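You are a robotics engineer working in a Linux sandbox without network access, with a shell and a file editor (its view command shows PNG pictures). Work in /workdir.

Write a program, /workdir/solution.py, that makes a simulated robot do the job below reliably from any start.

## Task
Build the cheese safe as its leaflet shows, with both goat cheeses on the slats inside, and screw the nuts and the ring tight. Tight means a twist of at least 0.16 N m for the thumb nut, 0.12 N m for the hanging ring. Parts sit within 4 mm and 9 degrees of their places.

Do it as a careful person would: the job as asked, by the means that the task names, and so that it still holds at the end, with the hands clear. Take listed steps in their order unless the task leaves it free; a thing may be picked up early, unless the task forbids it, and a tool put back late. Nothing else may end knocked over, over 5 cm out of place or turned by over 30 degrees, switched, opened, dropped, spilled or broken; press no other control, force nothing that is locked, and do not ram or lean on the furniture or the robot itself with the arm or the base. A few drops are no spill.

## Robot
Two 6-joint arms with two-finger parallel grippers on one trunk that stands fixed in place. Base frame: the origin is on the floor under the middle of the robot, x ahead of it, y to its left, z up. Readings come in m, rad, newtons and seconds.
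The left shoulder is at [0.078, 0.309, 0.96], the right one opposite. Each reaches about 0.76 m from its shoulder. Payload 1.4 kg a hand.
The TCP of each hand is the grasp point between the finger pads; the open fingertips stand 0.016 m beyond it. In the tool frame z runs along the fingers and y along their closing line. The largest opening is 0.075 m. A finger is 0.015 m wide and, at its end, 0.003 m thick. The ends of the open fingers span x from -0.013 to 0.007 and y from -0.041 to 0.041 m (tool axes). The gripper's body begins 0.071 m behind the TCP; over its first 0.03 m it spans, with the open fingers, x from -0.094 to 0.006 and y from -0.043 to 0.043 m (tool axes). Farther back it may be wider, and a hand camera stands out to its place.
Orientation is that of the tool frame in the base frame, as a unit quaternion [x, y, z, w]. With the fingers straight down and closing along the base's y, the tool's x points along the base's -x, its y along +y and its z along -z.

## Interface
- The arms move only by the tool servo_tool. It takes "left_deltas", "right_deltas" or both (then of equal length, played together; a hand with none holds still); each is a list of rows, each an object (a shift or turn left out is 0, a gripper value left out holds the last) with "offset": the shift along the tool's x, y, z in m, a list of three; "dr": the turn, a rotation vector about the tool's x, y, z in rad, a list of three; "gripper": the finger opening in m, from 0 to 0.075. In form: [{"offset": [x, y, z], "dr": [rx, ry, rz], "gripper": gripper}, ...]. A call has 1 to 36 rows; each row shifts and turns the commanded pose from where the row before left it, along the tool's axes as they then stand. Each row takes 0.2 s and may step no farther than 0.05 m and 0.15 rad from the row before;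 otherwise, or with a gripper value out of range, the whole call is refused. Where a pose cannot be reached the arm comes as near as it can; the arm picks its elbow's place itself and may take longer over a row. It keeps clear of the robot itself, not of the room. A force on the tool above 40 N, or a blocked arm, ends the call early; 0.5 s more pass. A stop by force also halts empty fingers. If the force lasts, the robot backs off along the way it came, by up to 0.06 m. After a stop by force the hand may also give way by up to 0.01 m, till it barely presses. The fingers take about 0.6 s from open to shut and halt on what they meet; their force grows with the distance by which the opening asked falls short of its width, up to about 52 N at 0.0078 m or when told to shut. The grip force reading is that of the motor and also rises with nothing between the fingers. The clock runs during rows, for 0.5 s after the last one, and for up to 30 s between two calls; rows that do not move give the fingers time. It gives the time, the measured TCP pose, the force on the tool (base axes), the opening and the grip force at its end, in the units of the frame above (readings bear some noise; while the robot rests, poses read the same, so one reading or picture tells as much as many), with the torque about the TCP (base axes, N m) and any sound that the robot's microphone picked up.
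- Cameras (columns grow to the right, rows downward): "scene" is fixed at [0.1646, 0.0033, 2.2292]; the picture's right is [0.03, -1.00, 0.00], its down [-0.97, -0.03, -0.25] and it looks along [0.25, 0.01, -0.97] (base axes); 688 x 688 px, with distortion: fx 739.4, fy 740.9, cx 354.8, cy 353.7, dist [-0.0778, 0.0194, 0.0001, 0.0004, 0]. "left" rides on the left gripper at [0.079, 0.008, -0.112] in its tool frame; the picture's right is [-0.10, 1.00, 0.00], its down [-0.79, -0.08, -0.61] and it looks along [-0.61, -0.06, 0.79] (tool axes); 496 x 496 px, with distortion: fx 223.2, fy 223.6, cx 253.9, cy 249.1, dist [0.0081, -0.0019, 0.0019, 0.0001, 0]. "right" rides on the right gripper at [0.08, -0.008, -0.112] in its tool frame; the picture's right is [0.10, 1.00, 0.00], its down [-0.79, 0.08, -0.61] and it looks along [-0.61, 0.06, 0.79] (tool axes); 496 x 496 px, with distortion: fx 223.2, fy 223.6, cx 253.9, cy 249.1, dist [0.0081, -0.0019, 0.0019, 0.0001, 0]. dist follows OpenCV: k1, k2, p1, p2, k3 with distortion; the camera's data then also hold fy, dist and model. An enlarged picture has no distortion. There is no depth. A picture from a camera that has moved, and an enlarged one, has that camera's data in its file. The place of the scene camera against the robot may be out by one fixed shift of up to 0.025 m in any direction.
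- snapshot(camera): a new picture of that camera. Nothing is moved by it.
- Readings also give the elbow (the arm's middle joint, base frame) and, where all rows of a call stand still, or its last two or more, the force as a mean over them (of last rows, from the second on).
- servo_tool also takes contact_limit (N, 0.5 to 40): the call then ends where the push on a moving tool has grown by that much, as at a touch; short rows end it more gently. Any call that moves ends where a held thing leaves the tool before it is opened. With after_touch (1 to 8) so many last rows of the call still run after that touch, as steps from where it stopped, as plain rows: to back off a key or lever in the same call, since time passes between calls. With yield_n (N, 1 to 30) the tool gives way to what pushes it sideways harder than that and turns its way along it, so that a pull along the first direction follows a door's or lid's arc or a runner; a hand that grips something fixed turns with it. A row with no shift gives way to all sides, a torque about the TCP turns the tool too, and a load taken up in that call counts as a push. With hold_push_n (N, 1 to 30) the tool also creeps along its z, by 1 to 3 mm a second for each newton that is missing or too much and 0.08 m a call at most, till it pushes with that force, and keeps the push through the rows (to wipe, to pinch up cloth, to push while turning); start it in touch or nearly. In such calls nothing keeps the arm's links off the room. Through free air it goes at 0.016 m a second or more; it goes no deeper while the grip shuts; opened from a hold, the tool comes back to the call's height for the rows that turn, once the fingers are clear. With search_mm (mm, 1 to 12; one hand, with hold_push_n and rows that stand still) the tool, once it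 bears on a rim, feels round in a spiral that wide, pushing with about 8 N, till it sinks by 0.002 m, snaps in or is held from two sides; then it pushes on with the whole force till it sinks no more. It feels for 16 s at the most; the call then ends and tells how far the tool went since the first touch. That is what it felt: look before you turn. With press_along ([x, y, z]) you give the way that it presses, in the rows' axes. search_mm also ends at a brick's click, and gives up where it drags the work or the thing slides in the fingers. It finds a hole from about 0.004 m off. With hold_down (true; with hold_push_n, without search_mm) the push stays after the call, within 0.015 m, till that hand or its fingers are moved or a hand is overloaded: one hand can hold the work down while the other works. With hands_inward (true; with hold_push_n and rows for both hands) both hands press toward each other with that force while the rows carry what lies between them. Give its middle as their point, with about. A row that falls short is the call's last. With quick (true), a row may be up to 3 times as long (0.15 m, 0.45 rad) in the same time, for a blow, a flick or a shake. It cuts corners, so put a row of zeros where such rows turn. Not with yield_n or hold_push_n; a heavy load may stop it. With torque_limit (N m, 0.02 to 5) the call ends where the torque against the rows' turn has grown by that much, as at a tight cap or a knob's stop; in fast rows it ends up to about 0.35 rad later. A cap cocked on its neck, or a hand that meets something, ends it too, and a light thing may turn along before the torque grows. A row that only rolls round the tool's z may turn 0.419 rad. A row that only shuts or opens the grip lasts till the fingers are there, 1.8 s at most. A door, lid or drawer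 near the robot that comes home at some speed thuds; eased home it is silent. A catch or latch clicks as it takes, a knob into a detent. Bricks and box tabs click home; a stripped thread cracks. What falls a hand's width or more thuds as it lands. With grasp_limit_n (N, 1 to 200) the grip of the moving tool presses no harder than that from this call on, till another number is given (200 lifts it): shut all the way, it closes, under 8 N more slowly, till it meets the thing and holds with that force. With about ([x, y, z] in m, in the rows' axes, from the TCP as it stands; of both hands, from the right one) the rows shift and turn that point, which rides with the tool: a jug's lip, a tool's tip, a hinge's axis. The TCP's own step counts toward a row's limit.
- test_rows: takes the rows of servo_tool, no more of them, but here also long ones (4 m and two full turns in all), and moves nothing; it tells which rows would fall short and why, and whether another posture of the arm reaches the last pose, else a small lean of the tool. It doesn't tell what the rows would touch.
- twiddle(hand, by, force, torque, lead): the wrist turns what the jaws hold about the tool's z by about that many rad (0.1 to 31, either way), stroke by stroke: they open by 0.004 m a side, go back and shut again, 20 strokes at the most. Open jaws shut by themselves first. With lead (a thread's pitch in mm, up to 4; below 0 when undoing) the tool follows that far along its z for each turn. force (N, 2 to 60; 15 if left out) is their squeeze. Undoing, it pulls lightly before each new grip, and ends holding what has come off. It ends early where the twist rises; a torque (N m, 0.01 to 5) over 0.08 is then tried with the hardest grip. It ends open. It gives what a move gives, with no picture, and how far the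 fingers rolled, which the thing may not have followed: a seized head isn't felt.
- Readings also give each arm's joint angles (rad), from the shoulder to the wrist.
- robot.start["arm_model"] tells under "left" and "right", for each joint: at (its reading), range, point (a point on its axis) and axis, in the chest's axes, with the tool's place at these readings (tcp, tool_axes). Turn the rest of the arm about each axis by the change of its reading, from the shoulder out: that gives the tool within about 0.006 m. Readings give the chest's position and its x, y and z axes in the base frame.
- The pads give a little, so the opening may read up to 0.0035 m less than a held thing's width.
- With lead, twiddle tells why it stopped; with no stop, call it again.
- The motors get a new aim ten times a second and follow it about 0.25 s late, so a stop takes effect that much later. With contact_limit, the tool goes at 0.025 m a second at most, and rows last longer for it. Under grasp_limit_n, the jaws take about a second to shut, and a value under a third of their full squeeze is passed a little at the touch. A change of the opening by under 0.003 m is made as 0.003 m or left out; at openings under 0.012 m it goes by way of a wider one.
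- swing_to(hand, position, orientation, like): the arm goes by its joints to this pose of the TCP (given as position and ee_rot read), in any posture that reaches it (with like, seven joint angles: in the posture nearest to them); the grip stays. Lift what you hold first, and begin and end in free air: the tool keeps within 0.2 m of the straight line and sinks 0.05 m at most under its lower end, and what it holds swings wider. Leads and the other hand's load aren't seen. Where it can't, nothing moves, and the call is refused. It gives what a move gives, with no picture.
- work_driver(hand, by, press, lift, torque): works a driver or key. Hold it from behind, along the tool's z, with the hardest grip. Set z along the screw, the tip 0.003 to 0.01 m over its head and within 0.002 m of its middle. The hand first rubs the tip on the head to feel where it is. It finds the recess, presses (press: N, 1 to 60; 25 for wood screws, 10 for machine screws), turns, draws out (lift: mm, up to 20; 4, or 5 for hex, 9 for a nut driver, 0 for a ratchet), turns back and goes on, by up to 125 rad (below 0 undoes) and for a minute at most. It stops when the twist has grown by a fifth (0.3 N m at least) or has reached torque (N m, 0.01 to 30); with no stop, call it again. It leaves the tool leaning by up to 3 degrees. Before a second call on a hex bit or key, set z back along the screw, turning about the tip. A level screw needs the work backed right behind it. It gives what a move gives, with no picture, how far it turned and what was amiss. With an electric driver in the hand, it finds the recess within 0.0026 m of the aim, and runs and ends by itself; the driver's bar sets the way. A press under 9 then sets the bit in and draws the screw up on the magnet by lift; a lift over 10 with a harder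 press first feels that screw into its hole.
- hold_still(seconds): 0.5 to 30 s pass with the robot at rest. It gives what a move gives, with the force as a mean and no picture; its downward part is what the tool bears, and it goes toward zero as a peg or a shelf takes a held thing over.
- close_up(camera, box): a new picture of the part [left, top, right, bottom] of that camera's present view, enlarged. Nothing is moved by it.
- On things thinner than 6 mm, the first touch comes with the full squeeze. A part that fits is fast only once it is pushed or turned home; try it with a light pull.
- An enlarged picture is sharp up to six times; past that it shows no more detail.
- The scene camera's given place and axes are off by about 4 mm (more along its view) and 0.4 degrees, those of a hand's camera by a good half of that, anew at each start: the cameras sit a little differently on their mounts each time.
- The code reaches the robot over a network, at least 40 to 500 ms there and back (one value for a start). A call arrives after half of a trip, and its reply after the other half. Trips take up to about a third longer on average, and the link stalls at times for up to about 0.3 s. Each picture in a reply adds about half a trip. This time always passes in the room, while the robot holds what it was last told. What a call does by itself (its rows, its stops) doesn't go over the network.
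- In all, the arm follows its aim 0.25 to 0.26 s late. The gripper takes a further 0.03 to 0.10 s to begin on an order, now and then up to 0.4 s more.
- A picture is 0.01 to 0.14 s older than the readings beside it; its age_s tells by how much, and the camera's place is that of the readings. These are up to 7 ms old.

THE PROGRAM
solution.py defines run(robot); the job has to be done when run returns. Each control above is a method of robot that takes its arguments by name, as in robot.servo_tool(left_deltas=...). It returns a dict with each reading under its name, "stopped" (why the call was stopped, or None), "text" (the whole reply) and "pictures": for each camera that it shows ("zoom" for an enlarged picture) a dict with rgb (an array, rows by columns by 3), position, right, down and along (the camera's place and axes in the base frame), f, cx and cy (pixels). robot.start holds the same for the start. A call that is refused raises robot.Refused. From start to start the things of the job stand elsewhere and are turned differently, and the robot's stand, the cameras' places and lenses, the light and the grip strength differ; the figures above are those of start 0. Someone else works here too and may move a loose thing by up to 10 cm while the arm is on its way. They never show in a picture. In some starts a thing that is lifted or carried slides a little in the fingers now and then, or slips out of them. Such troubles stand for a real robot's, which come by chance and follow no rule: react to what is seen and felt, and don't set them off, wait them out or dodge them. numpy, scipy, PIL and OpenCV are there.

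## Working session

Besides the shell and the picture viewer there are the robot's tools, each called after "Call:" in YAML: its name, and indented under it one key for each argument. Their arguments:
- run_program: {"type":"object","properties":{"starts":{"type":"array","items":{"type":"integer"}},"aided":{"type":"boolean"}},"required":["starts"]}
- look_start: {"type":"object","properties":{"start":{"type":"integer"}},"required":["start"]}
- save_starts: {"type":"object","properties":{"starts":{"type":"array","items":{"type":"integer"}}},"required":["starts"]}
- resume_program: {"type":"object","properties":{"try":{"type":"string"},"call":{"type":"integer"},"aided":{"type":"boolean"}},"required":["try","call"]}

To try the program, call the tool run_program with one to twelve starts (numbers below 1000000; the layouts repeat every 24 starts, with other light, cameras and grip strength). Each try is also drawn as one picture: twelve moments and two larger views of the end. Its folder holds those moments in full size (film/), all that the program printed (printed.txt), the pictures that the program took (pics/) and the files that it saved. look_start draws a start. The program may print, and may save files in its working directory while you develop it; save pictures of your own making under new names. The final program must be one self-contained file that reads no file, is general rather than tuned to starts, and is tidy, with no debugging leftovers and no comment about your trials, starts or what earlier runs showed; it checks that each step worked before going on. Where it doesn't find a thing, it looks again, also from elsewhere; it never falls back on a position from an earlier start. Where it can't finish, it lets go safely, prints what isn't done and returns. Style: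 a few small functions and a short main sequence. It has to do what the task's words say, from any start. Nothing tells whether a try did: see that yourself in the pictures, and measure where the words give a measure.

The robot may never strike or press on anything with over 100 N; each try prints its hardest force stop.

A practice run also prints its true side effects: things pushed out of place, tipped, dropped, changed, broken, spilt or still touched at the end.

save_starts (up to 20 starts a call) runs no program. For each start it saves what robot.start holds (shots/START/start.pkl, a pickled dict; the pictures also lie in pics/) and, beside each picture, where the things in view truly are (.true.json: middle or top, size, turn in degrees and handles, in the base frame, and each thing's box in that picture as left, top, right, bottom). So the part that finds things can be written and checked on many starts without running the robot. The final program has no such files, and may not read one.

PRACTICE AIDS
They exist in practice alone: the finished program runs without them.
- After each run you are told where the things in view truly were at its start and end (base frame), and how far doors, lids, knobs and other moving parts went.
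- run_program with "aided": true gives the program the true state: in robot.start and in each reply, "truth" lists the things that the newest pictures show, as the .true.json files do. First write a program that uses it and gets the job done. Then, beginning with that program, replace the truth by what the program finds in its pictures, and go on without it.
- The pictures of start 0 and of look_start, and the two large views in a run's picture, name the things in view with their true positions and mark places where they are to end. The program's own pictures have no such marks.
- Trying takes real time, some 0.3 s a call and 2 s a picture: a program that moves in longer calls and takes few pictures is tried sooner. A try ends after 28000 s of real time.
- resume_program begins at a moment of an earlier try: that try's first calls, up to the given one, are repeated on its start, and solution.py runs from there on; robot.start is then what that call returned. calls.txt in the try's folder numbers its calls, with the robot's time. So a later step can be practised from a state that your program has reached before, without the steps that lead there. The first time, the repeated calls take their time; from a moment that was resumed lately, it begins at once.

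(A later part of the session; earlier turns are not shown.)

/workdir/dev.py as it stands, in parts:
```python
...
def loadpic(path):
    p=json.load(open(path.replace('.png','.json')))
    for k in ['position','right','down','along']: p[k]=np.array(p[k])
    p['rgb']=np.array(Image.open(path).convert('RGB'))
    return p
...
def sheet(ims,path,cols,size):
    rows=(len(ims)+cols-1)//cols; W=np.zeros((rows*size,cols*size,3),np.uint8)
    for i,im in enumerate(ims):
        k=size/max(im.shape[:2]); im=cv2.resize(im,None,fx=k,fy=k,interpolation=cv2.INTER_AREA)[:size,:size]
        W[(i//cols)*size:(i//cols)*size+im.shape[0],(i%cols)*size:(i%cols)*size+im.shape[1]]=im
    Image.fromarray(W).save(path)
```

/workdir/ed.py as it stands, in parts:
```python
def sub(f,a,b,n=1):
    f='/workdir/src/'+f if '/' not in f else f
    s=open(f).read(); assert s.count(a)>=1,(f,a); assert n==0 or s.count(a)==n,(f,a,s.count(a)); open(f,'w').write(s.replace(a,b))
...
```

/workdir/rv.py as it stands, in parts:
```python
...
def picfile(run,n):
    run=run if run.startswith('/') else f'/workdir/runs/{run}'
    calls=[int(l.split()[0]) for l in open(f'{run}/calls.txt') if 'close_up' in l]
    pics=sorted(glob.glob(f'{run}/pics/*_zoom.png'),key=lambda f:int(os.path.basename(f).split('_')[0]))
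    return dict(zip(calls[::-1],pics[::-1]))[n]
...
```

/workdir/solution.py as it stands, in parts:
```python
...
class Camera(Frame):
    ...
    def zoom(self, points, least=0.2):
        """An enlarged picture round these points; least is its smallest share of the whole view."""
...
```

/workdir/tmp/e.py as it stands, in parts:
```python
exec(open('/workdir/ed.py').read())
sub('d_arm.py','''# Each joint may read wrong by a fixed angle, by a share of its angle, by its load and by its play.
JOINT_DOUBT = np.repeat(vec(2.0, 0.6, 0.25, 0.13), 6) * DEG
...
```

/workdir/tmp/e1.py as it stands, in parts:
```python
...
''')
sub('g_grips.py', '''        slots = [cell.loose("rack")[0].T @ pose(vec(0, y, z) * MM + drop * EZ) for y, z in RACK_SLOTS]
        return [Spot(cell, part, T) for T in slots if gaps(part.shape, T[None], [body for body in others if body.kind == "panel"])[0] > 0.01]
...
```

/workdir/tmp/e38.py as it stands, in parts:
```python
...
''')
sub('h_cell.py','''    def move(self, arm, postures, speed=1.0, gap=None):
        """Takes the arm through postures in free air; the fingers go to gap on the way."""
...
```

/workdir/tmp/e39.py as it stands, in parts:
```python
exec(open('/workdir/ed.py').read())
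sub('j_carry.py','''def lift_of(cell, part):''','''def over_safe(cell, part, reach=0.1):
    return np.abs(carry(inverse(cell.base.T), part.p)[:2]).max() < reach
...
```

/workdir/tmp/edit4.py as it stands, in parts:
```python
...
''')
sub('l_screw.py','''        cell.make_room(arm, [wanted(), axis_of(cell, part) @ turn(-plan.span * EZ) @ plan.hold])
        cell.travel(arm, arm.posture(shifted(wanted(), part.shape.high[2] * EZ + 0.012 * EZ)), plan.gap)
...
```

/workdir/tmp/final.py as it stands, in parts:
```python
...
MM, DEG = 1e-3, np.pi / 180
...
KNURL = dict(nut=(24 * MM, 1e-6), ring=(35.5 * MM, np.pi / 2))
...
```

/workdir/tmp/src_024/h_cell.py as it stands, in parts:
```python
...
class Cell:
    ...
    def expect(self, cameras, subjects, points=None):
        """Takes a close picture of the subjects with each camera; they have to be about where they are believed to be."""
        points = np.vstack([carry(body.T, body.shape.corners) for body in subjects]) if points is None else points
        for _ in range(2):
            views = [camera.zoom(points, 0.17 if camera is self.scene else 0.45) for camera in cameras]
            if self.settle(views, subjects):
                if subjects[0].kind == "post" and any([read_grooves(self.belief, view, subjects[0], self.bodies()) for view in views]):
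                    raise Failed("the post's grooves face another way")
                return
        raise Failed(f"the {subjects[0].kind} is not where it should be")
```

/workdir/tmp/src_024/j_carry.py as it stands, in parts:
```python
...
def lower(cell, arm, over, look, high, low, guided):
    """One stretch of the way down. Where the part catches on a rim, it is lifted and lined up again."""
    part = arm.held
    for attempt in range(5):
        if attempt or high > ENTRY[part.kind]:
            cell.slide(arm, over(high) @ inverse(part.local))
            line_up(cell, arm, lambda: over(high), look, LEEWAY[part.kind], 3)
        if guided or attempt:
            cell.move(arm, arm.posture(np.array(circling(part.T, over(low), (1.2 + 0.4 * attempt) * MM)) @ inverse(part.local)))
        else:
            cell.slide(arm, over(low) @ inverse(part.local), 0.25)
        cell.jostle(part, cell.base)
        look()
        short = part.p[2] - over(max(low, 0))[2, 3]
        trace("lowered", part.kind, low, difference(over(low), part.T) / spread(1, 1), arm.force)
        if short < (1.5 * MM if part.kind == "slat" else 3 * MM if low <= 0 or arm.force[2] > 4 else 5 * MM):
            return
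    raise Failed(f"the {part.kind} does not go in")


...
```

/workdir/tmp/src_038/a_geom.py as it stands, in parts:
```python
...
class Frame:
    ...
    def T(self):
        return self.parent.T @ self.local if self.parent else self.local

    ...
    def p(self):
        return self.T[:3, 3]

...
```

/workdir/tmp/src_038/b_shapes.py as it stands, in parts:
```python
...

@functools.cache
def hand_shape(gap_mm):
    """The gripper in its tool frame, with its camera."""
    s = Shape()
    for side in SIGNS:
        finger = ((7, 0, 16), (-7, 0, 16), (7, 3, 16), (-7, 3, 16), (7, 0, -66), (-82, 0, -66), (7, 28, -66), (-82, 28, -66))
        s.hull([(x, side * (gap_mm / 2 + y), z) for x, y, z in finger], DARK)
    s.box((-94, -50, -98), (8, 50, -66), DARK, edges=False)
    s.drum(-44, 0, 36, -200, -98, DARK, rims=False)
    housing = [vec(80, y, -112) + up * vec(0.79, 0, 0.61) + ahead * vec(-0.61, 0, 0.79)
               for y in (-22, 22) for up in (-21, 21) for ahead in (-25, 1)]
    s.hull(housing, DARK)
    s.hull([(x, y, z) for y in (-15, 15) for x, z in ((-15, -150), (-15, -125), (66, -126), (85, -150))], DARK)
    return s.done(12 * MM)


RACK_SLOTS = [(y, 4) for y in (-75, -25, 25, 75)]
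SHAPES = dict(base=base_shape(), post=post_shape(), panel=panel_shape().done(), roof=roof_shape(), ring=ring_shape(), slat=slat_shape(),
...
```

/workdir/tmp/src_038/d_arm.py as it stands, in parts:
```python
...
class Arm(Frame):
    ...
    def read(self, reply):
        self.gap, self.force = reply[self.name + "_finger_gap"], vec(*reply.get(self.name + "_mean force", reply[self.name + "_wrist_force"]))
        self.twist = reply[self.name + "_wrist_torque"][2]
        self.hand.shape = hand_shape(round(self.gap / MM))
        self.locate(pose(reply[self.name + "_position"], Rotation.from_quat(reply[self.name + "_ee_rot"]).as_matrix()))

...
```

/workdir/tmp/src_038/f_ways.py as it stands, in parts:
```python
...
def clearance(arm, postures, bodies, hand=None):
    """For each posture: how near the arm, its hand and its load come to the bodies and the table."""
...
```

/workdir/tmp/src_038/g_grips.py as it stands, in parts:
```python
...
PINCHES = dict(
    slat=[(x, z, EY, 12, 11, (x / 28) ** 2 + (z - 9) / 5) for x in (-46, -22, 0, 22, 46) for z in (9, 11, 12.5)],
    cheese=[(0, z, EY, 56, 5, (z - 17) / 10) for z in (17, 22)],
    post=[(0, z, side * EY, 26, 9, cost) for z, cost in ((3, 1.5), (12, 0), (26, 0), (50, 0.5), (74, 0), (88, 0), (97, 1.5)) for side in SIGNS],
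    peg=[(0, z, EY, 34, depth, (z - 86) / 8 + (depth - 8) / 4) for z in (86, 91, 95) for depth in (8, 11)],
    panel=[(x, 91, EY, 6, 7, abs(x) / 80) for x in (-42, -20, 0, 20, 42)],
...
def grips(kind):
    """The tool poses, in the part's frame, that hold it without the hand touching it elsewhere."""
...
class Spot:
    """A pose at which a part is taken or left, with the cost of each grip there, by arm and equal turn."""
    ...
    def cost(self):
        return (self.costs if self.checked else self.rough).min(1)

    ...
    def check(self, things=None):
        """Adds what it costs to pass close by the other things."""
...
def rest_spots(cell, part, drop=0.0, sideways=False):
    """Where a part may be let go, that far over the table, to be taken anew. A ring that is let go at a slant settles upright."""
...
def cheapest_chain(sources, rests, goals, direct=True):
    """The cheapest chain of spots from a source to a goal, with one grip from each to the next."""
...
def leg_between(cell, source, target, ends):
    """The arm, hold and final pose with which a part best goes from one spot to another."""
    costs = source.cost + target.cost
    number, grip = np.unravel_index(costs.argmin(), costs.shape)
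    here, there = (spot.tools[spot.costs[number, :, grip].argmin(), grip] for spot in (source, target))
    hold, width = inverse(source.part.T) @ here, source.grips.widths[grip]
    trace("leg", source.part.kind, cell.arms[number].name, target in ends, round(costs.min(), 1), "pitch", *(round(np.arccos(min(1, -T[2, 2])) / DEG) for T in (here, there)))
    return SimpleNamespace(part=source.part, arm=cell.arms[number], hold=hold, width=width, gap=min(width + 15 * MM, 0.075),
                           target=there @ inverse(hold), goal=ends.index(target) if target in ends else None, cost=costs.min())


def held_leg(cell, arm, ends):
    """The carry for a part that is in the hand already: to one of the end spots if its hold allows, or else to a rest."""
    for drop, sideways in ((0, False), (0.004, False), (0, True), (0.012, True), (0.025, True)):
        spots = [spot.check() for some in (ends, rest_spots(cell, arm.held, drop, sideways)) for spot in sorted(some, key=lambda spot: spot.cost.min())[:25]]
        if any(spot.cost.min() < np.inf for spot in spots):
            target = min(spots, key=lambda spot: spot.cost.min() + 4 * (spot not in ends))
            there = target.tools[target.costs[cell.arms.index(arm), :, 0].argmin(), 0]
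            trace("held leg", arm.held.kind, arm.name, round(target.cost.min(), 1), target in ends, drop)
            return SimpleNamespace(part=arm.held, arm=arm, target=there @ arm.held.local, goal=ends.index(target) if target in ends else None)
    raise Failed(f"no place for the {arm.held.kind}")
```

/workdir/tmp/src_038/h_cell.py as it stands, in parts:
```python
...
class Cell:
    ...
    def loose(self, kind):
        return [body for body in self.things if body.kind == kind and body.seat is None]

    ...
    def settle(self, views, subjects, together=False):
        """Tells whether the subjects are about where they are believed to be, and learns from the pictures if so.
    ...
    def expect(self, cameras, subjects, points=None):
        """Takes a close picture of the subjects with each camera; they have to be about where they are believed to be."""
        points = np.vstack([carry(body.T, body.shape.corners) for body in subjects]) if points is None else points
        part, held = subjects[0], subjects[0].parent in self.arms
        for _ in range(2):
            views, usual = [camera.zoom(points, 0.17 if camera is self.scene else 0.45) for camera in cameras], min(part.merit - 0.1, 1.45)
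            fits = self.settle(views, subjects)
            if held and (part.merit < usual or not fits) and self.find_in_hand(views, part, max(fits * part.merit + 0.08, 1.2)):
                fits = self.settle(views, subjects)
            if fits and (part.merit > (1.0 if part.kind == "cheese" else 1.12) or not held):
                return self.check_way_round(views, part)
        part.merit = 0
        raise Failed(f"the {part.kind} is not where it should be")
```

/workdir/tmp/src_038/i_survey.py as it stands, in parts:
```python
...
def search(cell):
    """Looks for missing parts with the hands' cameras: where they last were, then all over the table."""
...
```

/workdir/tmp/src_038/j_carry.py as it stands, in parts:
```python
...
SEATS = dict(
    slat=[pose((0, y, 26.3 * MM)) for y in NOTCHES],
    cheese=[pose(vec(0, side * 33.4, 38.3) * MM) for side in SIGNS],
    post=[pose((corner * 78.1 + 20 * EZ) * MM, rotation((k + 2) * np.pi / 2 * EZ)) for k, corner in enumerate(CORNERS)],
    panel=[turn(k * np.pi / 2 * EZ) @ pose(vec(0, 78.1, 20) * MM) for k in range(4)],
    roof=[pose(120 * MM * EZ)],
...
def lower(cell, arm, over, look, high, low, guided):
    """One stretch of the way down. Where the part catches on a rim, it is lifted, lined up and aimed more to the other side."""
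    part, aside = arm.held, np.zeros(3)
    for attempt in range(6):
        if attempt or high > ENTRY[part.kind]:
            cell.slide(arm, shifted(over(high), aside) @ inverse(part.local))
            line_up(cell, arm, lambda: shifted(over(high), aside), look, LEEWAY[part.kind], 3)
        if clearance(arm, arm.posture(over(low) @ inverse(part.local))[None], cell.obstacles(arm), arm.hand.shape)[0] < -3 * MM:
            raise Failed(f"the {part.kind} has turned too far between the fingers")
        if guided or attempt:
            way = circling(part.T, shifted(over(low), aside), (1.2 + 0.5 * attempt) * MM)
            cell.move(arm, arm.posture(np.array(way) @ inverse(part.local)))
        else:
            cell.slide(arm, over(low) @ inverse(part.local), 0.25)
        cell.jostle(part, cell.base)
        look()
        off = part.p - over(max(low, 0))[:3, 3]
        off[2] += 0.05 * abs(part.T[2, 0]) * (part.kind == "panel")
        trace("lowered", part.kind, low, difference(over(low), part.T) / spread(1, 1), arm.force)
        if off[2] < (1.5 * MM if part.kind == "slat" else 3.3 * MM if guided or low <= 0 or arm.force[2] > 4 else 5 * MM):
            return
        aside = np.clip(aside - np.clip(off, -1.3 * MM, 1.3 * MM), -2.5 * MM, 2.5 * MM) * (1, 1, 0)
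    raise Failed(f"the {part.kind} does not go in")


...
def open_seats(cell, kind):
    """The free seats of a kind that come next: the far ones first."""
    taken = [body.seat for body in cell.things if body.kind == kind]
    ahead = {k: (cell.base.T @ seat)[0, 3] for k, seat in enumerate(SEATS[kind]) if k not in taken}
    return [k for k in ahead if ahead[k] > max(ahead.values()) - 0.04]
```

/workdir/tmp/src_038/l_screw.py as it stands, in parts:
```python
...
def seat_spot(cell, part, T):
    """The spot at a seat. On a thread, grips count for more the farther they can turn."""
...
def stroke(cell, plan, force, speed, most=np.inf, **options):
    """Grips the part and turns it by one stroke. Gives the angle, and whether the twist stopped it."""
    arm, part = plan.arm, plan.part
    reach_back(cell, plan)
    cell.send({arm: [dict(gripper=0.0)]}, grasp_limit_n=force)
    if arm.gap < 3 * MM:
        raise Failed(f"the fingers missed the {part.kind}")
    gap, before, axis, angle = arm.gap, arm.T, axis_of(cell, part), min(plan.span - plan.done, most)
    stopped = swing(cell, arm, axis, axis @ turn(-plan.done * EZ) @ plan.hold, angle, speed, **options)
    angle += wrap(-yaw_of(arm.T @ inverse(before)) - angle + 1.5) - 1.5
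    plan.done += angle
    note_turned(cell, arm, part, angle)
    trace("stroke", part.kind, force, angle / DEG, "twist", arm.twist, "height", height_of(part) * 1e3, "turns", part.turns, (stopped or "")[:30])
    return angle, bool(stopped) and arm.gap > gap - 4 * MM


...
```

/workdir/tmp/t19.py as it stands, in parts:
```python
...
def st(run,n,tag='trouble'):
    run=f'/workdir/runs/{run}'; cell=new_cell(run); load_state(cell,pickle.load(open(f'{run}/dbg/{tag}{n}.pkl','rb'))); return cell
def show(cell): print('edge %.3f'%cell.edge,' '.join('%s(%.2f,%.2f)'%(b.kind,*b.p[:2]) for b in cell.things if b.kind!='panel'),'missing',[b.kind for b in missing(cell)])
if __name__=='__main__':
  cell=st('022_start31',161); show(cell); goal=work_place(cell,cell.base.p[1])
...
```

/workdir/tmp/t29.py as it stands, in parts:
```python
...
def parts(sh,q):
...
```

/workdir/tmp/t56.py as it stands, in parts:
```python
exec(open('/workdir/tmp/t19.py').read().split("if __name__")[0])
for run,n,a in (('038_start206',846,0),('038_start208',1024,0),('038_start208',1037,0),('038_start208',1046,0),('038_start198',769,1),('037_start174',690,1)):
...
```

```bash
cd /workdir; grep "^ *846 " runs/038_start206/calls.txt | cut -c1-400; export OMP_NUM_THREADS=1; python3 - <<'E'
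exec(open('/workdir/rv.py').read())
ims=[]
for r,n in (('038_start208',1036),('038_start208',711),('038_start208',710),('038_start208',716),('038_start208',707),('038_start208',706)):
    ims.append(loadpic(picfile(r,n))['rgb'])
sheet(ims,'/workdir/tmp/a.png',3,496)
E
awk '$1>=696 && $1<=708' runs/038_start208/log.txt | grep -v "look [a-z+]* [a-z]* [-0-9.]*$\|confirm\|find " | cut -d' ' -f1,4- | cut -c1-130
```

```text
846 2053.9 s servo_tool
696 sent l23 F[ 0 -1  1] g48.1 
698 look r+l nut 1.71 base -1.00
698 look r+l nut 1.71 base -1.00
698 way round 1.71 1.23
698 line up [ 1.5 -1.3 -2.4 -1.1  0.2 -0.5]
699 sent r3 F[-4 -2 -1] g22.3 
701 look r+l nut 1.73 base -1.00
701 way round 1.73 1.31
701 line up [ 0.3  0.9 -1.3  0.1 -0.1 -0. ]
702 sent r3 F[1 0 0] g22.3 
704 look r+l nut 1.75 base -1.00
704 way round 1.75 1.4
704 line up [ 0.9  1.2  2.3  0.3 -0.2  0.1]
705 sent r3 F[ 1  0 -2] g22.3 
707 look r+l nut 1.76 base -1.00
707 way round 1.76 1.39
707 line up [ 0.7  1.   1.8  0.4 -0.1  0. ]
708 sent r3 F[5 3 0] g22.3 
```

View /workdir/tmp/a.png

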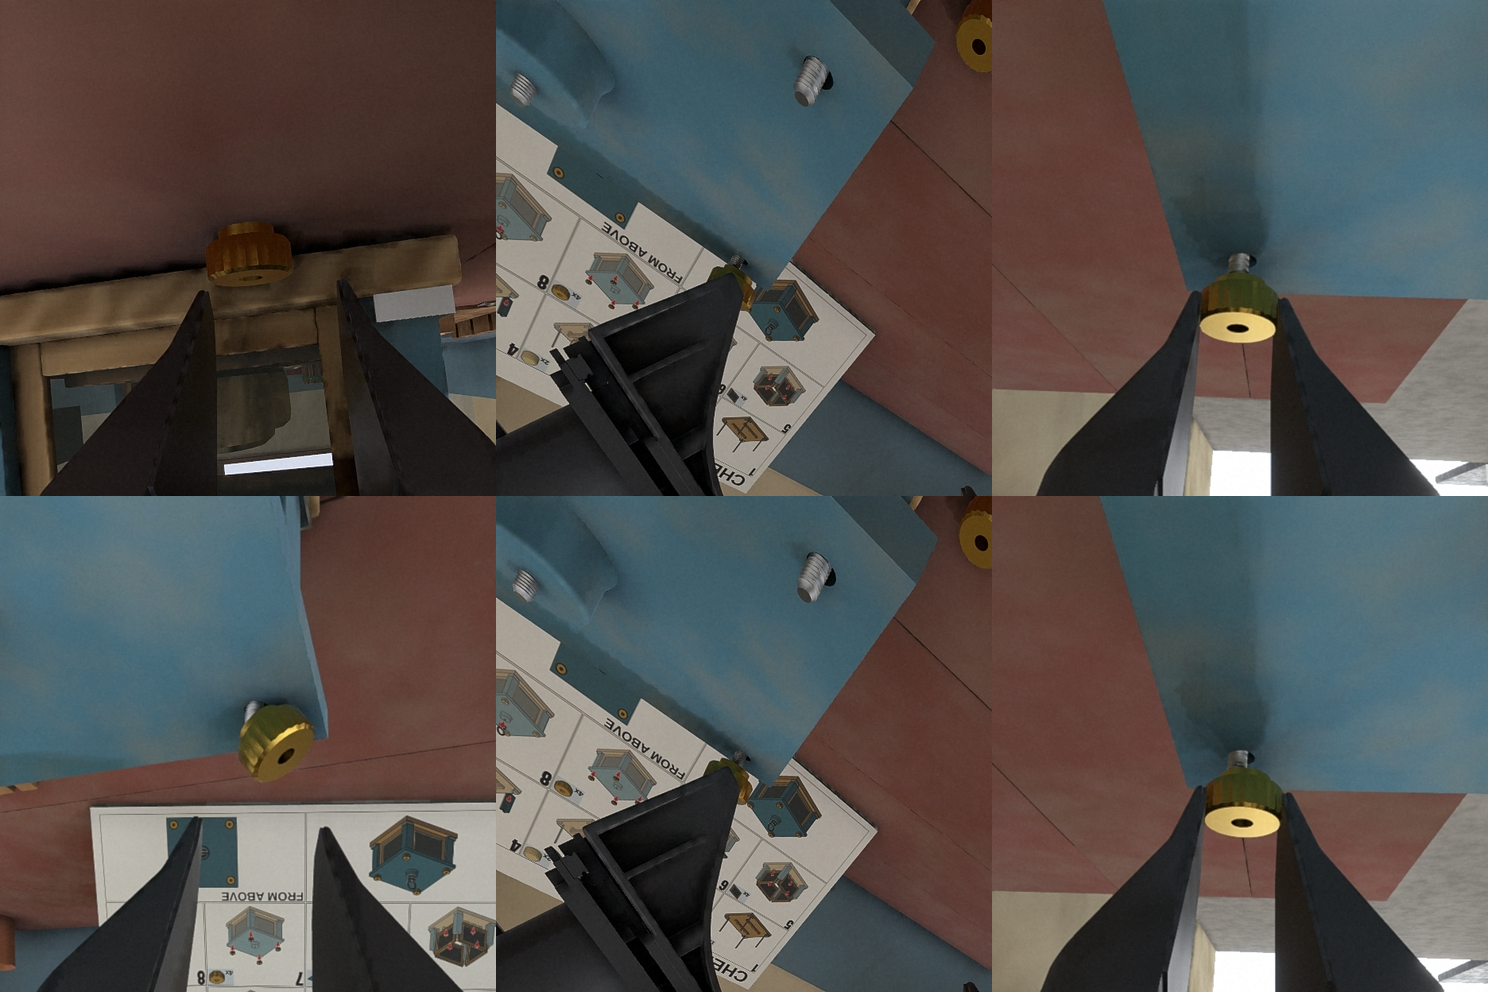

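```bash
cd /workdir; export OMP_NUM_THREADS=1 OPENBLAS_NUM_THREADS=1; python3 - <<'E'
import glob,re,numpy as np
R=[]
for f in glob.glob('runs/03[2378]_*/log.txt'):
    L=open(f).read().split('\n')
    for i,l in enumerate(L):
        m=re.search(r'lowered (nut|ring) 0.005 \[([^\]]*)\]',l)
        if m:
            v=np.array(m[2].split(),float); nxt=[x for x in L[i+1:i+60] if re.search(r' (lowered|step|trouble) ',x)][:1]
            R.append((np.hypot(*v[:2]),v[2],m[1],f[5:17],l.split()[0],nxt[0].split(' ',3)[3][:50] if nxt else ''))
R.sort(reverse=True); print(len(R), np.percentile([r[0] for r in R],[50,75,90,95]), np.percentile([r[1] for r in R],[5,50,75,90,95]))
for r in R[:22]: print('%.1f %.1f'%r[:2],*r[2:])
print([r for r in R if 'trouble' in r[5]])
E
cat > tmp/t57.py <<'E'
exec(open('/workdir/tmp/t19.py').read().split("if __name__")[0])
import re,inspect as I
if sys.argv[1]=='new':
    src=open('/workdir/src/b_shapes.py').read(); src=src[src.index('@functools.cache\ndef hand_shape'):src.index('RACK_SLOTS =')].replace('-82,','-96,'); exec(src)
    for run,n,a in (('038_start206',846,0),('038_start208',1024,0),('038_start208',1037,0),('038_start208',1046,0)):
        cell=st(run,n); arm=cell.arms[a]; print(run,n,'%.1f'%(1e3*clearance(arm,arm.q[None],[b for b in cell.safe if b.kind in('roof','nut')])[0]),file=sys.stderr)
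print({k:len(grips(k).costs) for k in PINCHES})
for f in sorted(glob.glob('/workdir/runs/03[378]_*/log.txt')):
    run=f.split('/')[-2]; L=open(f).read().split('\n')
    for i,l in enumerate(L):
        m=re.search(r'^(\d+) .* leg (\w+) \w+ True ([\d.]+)',l)
        if m and 'held' not in l and float(m[3])>3 and float(m[3])<12 and ' step ' in L[i-1]:
            cell=st(run,int(m[1]),'step'); kind=m[2]; parts=cell.loose(kind)
            ends=[seat_spot(cell,parts[0],cell.base.T@SEATS[kind][k]) for k in open_seats(cell,kind)]
            c=cheapest_chain([Spot(cell,p,p.T) for p in parts],[],ends)[1]-3
            print(run,m[1],kind,m[3],'%.1f'%c,flush=True)
E
(timeout 200 python3 tmp/t57.py old > tmp/o.txt &  timeout 200 python3 tmp/t57.py new > tmp/n.txt; wait); head -1 tmp/o.txt; head -1 tmp/n.txt; paste tmp/o.txt <(awk '{print $NF}' tmp/n.txt) | tail -n +2 | awk '{d=$6-$5; if (d>0.15||$6=="inf") print; n++} END{print n, "legs"}'
```

```text
192 [0.50990195 0.85585841 1.43178211 1.8407042 ] [1.2 1.7 2.  2.3 2.8]
5.3 4.2 ring 037_start161 1107 lowered ring 0.005 [-0.7  0.1  2.2  0.1  0.4 -0.7]
2.8 3.3 nut 037_start162 988 lowered nut 0.005 [0.4 0.4 1.8 0.  0.4 0.1] [ 2.1 
2.7 3.9 nut 038_start201 1158 lowered nut 0.005 [0.1 0.4 2.8 3.3 0.4 0.2] [-2.6 
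2.5 2.9 nut 038_start208 711 trouble Failed('the nut is not in its seat')
2.5 1.1 nut 038_start208 789 step build ['nut']
2.4 1.3 nut 038_start201 1288 step build ['nut']
2.2 3.5 nut 037_start162 975 lowered nut 0.005 [-2.8  0.1  3.3 -0.2  0.3 -0. ] 
2.1 0.9 nut 038_start201 992 step build ['nut']
2.0 2.9 nut 038_start197 914 step build ['nut']
1.9 1.3 nut 038_start208 1079 step build ['nut']
1.8 1.2 nut 038_start197 744 step build ['nut']
1.8 1.1 nut 038_start208 938 step build ['nut']
1.7 2.3 ring 032_start139 1129 step build ['ring']
1.6 2.6 ring 033_start164 1168 step build ['ring']
1.6 0.2 nut 032_start142 677 step build ['nut']
1.5 2.3 ring 032_start133 1048 step build ['ring']
1.5 0.8 ring 038_start211 1119 step build ['ring']
1.5 2.5 ring 037_start180 1071 step build ['ring']
1.4 2.7 ring 038_start201 1396 step build ['ring']
1.4 2.1 ring 037_start169 996 step build ['ring']
1.4 1.5 nut 038_start206 619 step build ['nut']
1.4 2.1 ring 038_start198 1187 step build ['ring']
[(np.float64(2.5298221281347035), np.float64(2.9), 'nut', '038_start208', '711', "trouble Failed('the nut is not in its seat')")]
{'slat': 647, 'cheese': 96, 'post': 584, 'peg': 466, 'panel': 127, 'roof': 200, 'nut': 384, 'ring': 285}
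{'slat': 647, 'cheese': 96, 'post': 584, 'peg': 466, 'panel': 127, 'roof': 194, 'nut': 384, 'ring': 282}
037_start169 58 slat 3.1 3.1	3.3
40 legs
038_start206 846 2.8
038_start208 1024 -1.5
038_start208 1037 2.2
038_start208 1046 -3.6
```

```bash
cd /workdir; export OMP_NUM_THREADS=1 OPENBLAS_NUM_THREADS=1; cat > tmp/e40.py <<'E'
exec(open('/workdir/ed.py').read())
sub('b_shapes.py','(-82, 0, -66), (7, 28, -66), (-82, 28, -66))','(-95, 0, -66), (7, 28, -66), (-95, 28, -66))')
sub('j_carry.py','''        off[2] += 0.05 * abs(part.T[2, 0]) * (part.kind == "panel")
''','''        short = np.linalg.norm(off) if part.kind in KNURL else off[2] + 0.05 * abs(part.T[2, 0]) * (part.kind == "panel")
''')
sub('j_carry.py','        if off[2] < (1.5 * MM if','        if short < (1.5 * MM if')
E
python3 tmp/e40.py; cat strip.py; python3 strip.py tmp/final.py; wc tmp/final.py; grep -n "trace\|DEV\|pickle\|open(\|print(" tmp/final.py; grep -n "#" tmp/final.py | cut -c1-170; sed -n 1,40p tmp/final.py; awk 'length>160' tmp/final.py | wc -l
```

```text
"""src/*.py -> final solution.py, without the trace lines."""
import glob, re, sys, ast
text = ''
for f in sorted(glob.glob('/workdir/src/[a-z]_*.py')):
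    text += open(f).read().strip('\n') + '\n\n\n'
lines = [l for l in text.split('\n') if not re.match(r'\s*(if not cell.upset: )?trace\(', l)]
text = re.sub(r'\n{4,}', '\n\n\n', '\n'.join(lines)).rstrip('\n') + '\n'
assert 'trace' not in text
ast.parse(text)
open(sys.argv[1] if len(sys.argv) > 1 else '/workdir/solution.py', 'w').write(text)
print(len(text.split('\n')), 'lines')
2488 lines
  2487  16413 125756 tmp/final.py
2484:        print("The cheese safe is built.")
2486:        print(f"Giving up: {trouble}. Not done: {', '.join(undone(cell))}.")
30:# ---------------------------------------------------------------- poses
117:# ---------------------------------------------------------------- what is known, and how well
206:# ---------------------------------------------------------------- shapes of the parts
463:# The plate that the arms stand on, their shoulders and the camera's pole.
484:# ---------------------------------------------------------------- pictures
486:# Log red/green, log blue/green and log brightness against the table's colour: middles and spreads.
491:# How well a colour that is seen (row) stands for one that is expected (column): shade and gloss change colours.
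803:# ---------------------------------------------------------------- arms
810:# Each joint may read wrong by a fixed angle, by a share of its angle, by its load and by its play.
811:# All the same, the TCP's place is read about right where the tool points down before the shoulder.
942:# ---------------------------------------------------------------- finding parts
950:# For each kind: its colour, and its ways to lie with the turns to try (step and span, in degrees).
962:# Moves after which a part looks much the same.
1100:# ---------------------------------------------------------------- free ways
1220:# ---------------------------------------------------------------- grips, and chains of them
1230:# The turns that leave each part as it is.
1233:# Where each part is pinched: x and z of the spot, closing line, width, how far past the TCP the spot lies (mm), and a cost.
1400:# ---------------------------------------------------------------- the robot at its table
1618:# ---------------------------------------------------------------- taking stock
1780:# ---------------------------------------------------------------- taking, carrying and fitting parts
1790:# How far over its seat a part first meets what guides it, and how well it has to be lined up there.
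1792:# How far over its seat a part is brought before it is lined up.
1797:# The stretches of the way down (mm over the seat), and whether the part has to find an opening in them.
2024:# ---------------------------------------------------------------- bringing the base within reach
2115:# ---------------------------------------------------------------- screwing
2119:# The width across which a part is turned, and the turn after which it can be taken in the same way again.
2121:# The twist at which a stroke ends (N m), and the squeeze under which the pads slip on a nut at about that twist (N).
2261:# ---------------------------------------------------------------- fetching parts that are hard to get at
2367:# ---------------------------------------------------------------- the job
"""Builds the cheese safe: slats, cheeses, posts, panels, roof, thumb nuts and hanging ring.

Every part has a small solid model. The models are fitted to the edges in the pictures, which gives
the true places of the parts and of the hands; grasps and ways are checked against the same models.
Lengths are in m, angles in rad, poses are 4 x 4 matrices in the robot's base frame.
"""
import contextlib
import functools
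import itertools
from types import SimpleNamespace

import cv2
import numpy as np
from scipy.linalg import block_diag
from scipy.ndimage import distance_transform_edt
from scipy.sparse.csgraph import dijkstra
from scipy.spatial import ConvexHull, cKDTree
from scipy.spatial.transform import Rotation

MM, DEG = 1e-3, np.pi / 180
EX, EY, EZ = np.eye(3)
TABLE_Z = 0.74
RANDOM = np.random.default_rng(1)


class Failed(Exception):
    """A step did not work."""


# ---------------------------------------------------------------- poses

def vec(*values):
    return np.array(values, float)


def unit(v):
    return v / np.maximum(np.linalg.norm(v, axis=-1, keepdims=True), 1e-12)


def wrap(angle, period=2 * np.pi):
2
```

```bash
cd /workdir; export OMP_NUM_THREADS=1 OPENBLAS_NUM_THREADS=1; python3 - <<'E'
import ast,re,builtins,symtable
src=open('tmp/final.py').read(); t=ast.parse(src)
# unused top-level names, methods, locals; undefined globals
names=[]
for n in ast.walk(t):
    if isinstance(n,(ast.FunctionDef,ast.ClassDef)): names.append(n.name)
for n in t.body:
    if isinstance(n,ast.Assign):
        names+=[x.id for tg in n.targets for x in ast.walk(tg) if isinstance(x,ast.Name)]
    if isinstance(n,(ast.Import,ast.ImportFrom)): names+=[a.asname or a.name for a in n.names]
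print('unused',[n for n in set(names) if len(re.findall(r'\b'+n+r'\b',src))<2])
for f in ast.walk(t):
    if isinstance(f,ast.FunctionDef):
        st={x.id for x in ast.walk(f) if isinstance(x,ast.Name) and isinstance(x.ctx,ast.Store)}|{a.arg for a in f.args.args}
        ld={x.id for x in ast.walk(f) if isinstance(x,ast.Name) and isinstance(x.ctx,ast.Load)}
        if st-ld-{'_','self'}: print('locals',f.name,st-ld-{'_','self'})
g={}; exec(compile(src,'final','exec'),g)
def walk(s):
    for y in s.get_symbols():
        if y.is_global() and y.is_referenced() and y.get_name() not in g and not hasattr(builtins,y.get_name()): print('undefined',s.get_name(),y.get_name())
    for c in s.get_children(): walk(c)
walk(symtable.symtable(src,'final','exec'))
attrs={x.attr for x in ast.walk(t) if isinstance(x,ast.Attribute) and isinstance(x.ctx,ast.Store)}-{x.attr for x in ast.walk(t) if isinstance(x,ast.Attribute) and isinstance(x.ctx,ast.Load)}
print('attrs never read',attrs)
print([ (f.name,f.end_lineno-f.lineno) for f in ast.walk(t) if isinstance(f,ast.FunctionDef) and f.end_lineno-f.lineno>27])
E
awk 'length>150{print FNR": "length}' tmp/final.py | tr '\n' ' '; grep -n "leg.cost\|\.cost\b" tmp/final.py | grep "leg" ; grep -n "trace(" src/*.py | grep -v "^[^:]*:[0-9]*: *trace(" ; grep -n -B1 "trace(" src/*.py | grep -- "-[0-9]*-.*:$"
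```

```text
unused []
undefined top x
undefined top y
undefined top z
undefined top cost
undefined top side
undefined top depth
undefined top R
undefined top axis
undefined top k
undefined top corner
attrs never read {'twist'}
[('proposals', 29)]
930: 153 1254: 157 1392: 157 1585: 165 1639: 156 1857: 158 2286: 153 2310: 161 2311: 153 src/y_job.py:74:        if not cell.upset: trace("step", cell, step.__name__, undone(cell)[:1])
src/y_job.py-69-        except cell.troubles as trouble:
```

```bash
cd /workdir; export OMP_NUM_THREADS=1 OPENBLAS_NUM_THREADS=1; cat > tmp/e41.py <<'E'
exec(open('/workdir/ed.py').read())
sub('d_arm.py','''        self.twist = reply[self.name + "_wrist_torque"][2]
''','')
sub('l_screw.py','"twist", arm.twist, ','')
sub('g_grips.py',' else None, cost=costs.min())',' else None)')
sub('g_grips.py','''        spots = [spot.check() for some in (ends, rest_spots(cell, arm.held, drop, sideways)) for spot in sorted(some, key=lambda spot: spot.cost.min())[:25]]
''','''        rests = rest_spots(cell, arm.held, drop, sideways)
        spots = [spot.check() for some in (ends, rests) for spot in sorted(some, key=lambda spot: spot.cost.min())[:25]]
''')
sub('h_cell.py','''            views, usual = [camera.zoom(points, 0.17 if camera is self.scene else 0.45) for camera in cameras], min(part.merit - 0.1, 1.45)
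            fits = self.settle(views, subjects)
''','''            views = [camera.zoom(points, 0.17 if camera is self.scene else 0.45) for camera in cameras]
            usual = min(part.merit - 0.1, 1.45)
            fits = self.settle(views, subjects)
''')
E
python3 tmp/e41.py; grep -n "\.cost\b" src/*.py | grep -i "leg\." ; python3 strip.py; rm -rf tmp/src_039; cp -r src tmp/src_039; python3 -c "
g={};exec(open('solution.py').read(),g);print(g['run'])"; tail -14 solution.py
```

```text
2489 lines
<function run at 0x7fe895c9c5e0>
        with contextlib.suppress(*cell.troubles):
            step(cell)


def run(robot):
    cell = Cell(robot)
    try:
        persist(cell, first_survey, tries=3)
        lay_out(cell)
        persist(cell, build)
        print("The cheese safe is built.")
    except Failed as trouble:
        print(f"Giving up: {trouble}. Not done: {', '.join(undone(cell))}.")
    stand_clear(cell)
```

```bash
cd /workdir; wc -l solution.py; python3 -c "import ast,sys; ast.parse(open('solution.py').read()); print('ok')"; ls runs | tail -15; grep -c "trace\|dbg" solution.py
```

```text
2488 solution.py
ok
037_start180
037_start188
037_start191
038_start194
038_start195
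038_start196
038_start197
038_start198
038_start201
038_start205
038_start206
038_start207
038_start208
038_start211
038_start215
0
```

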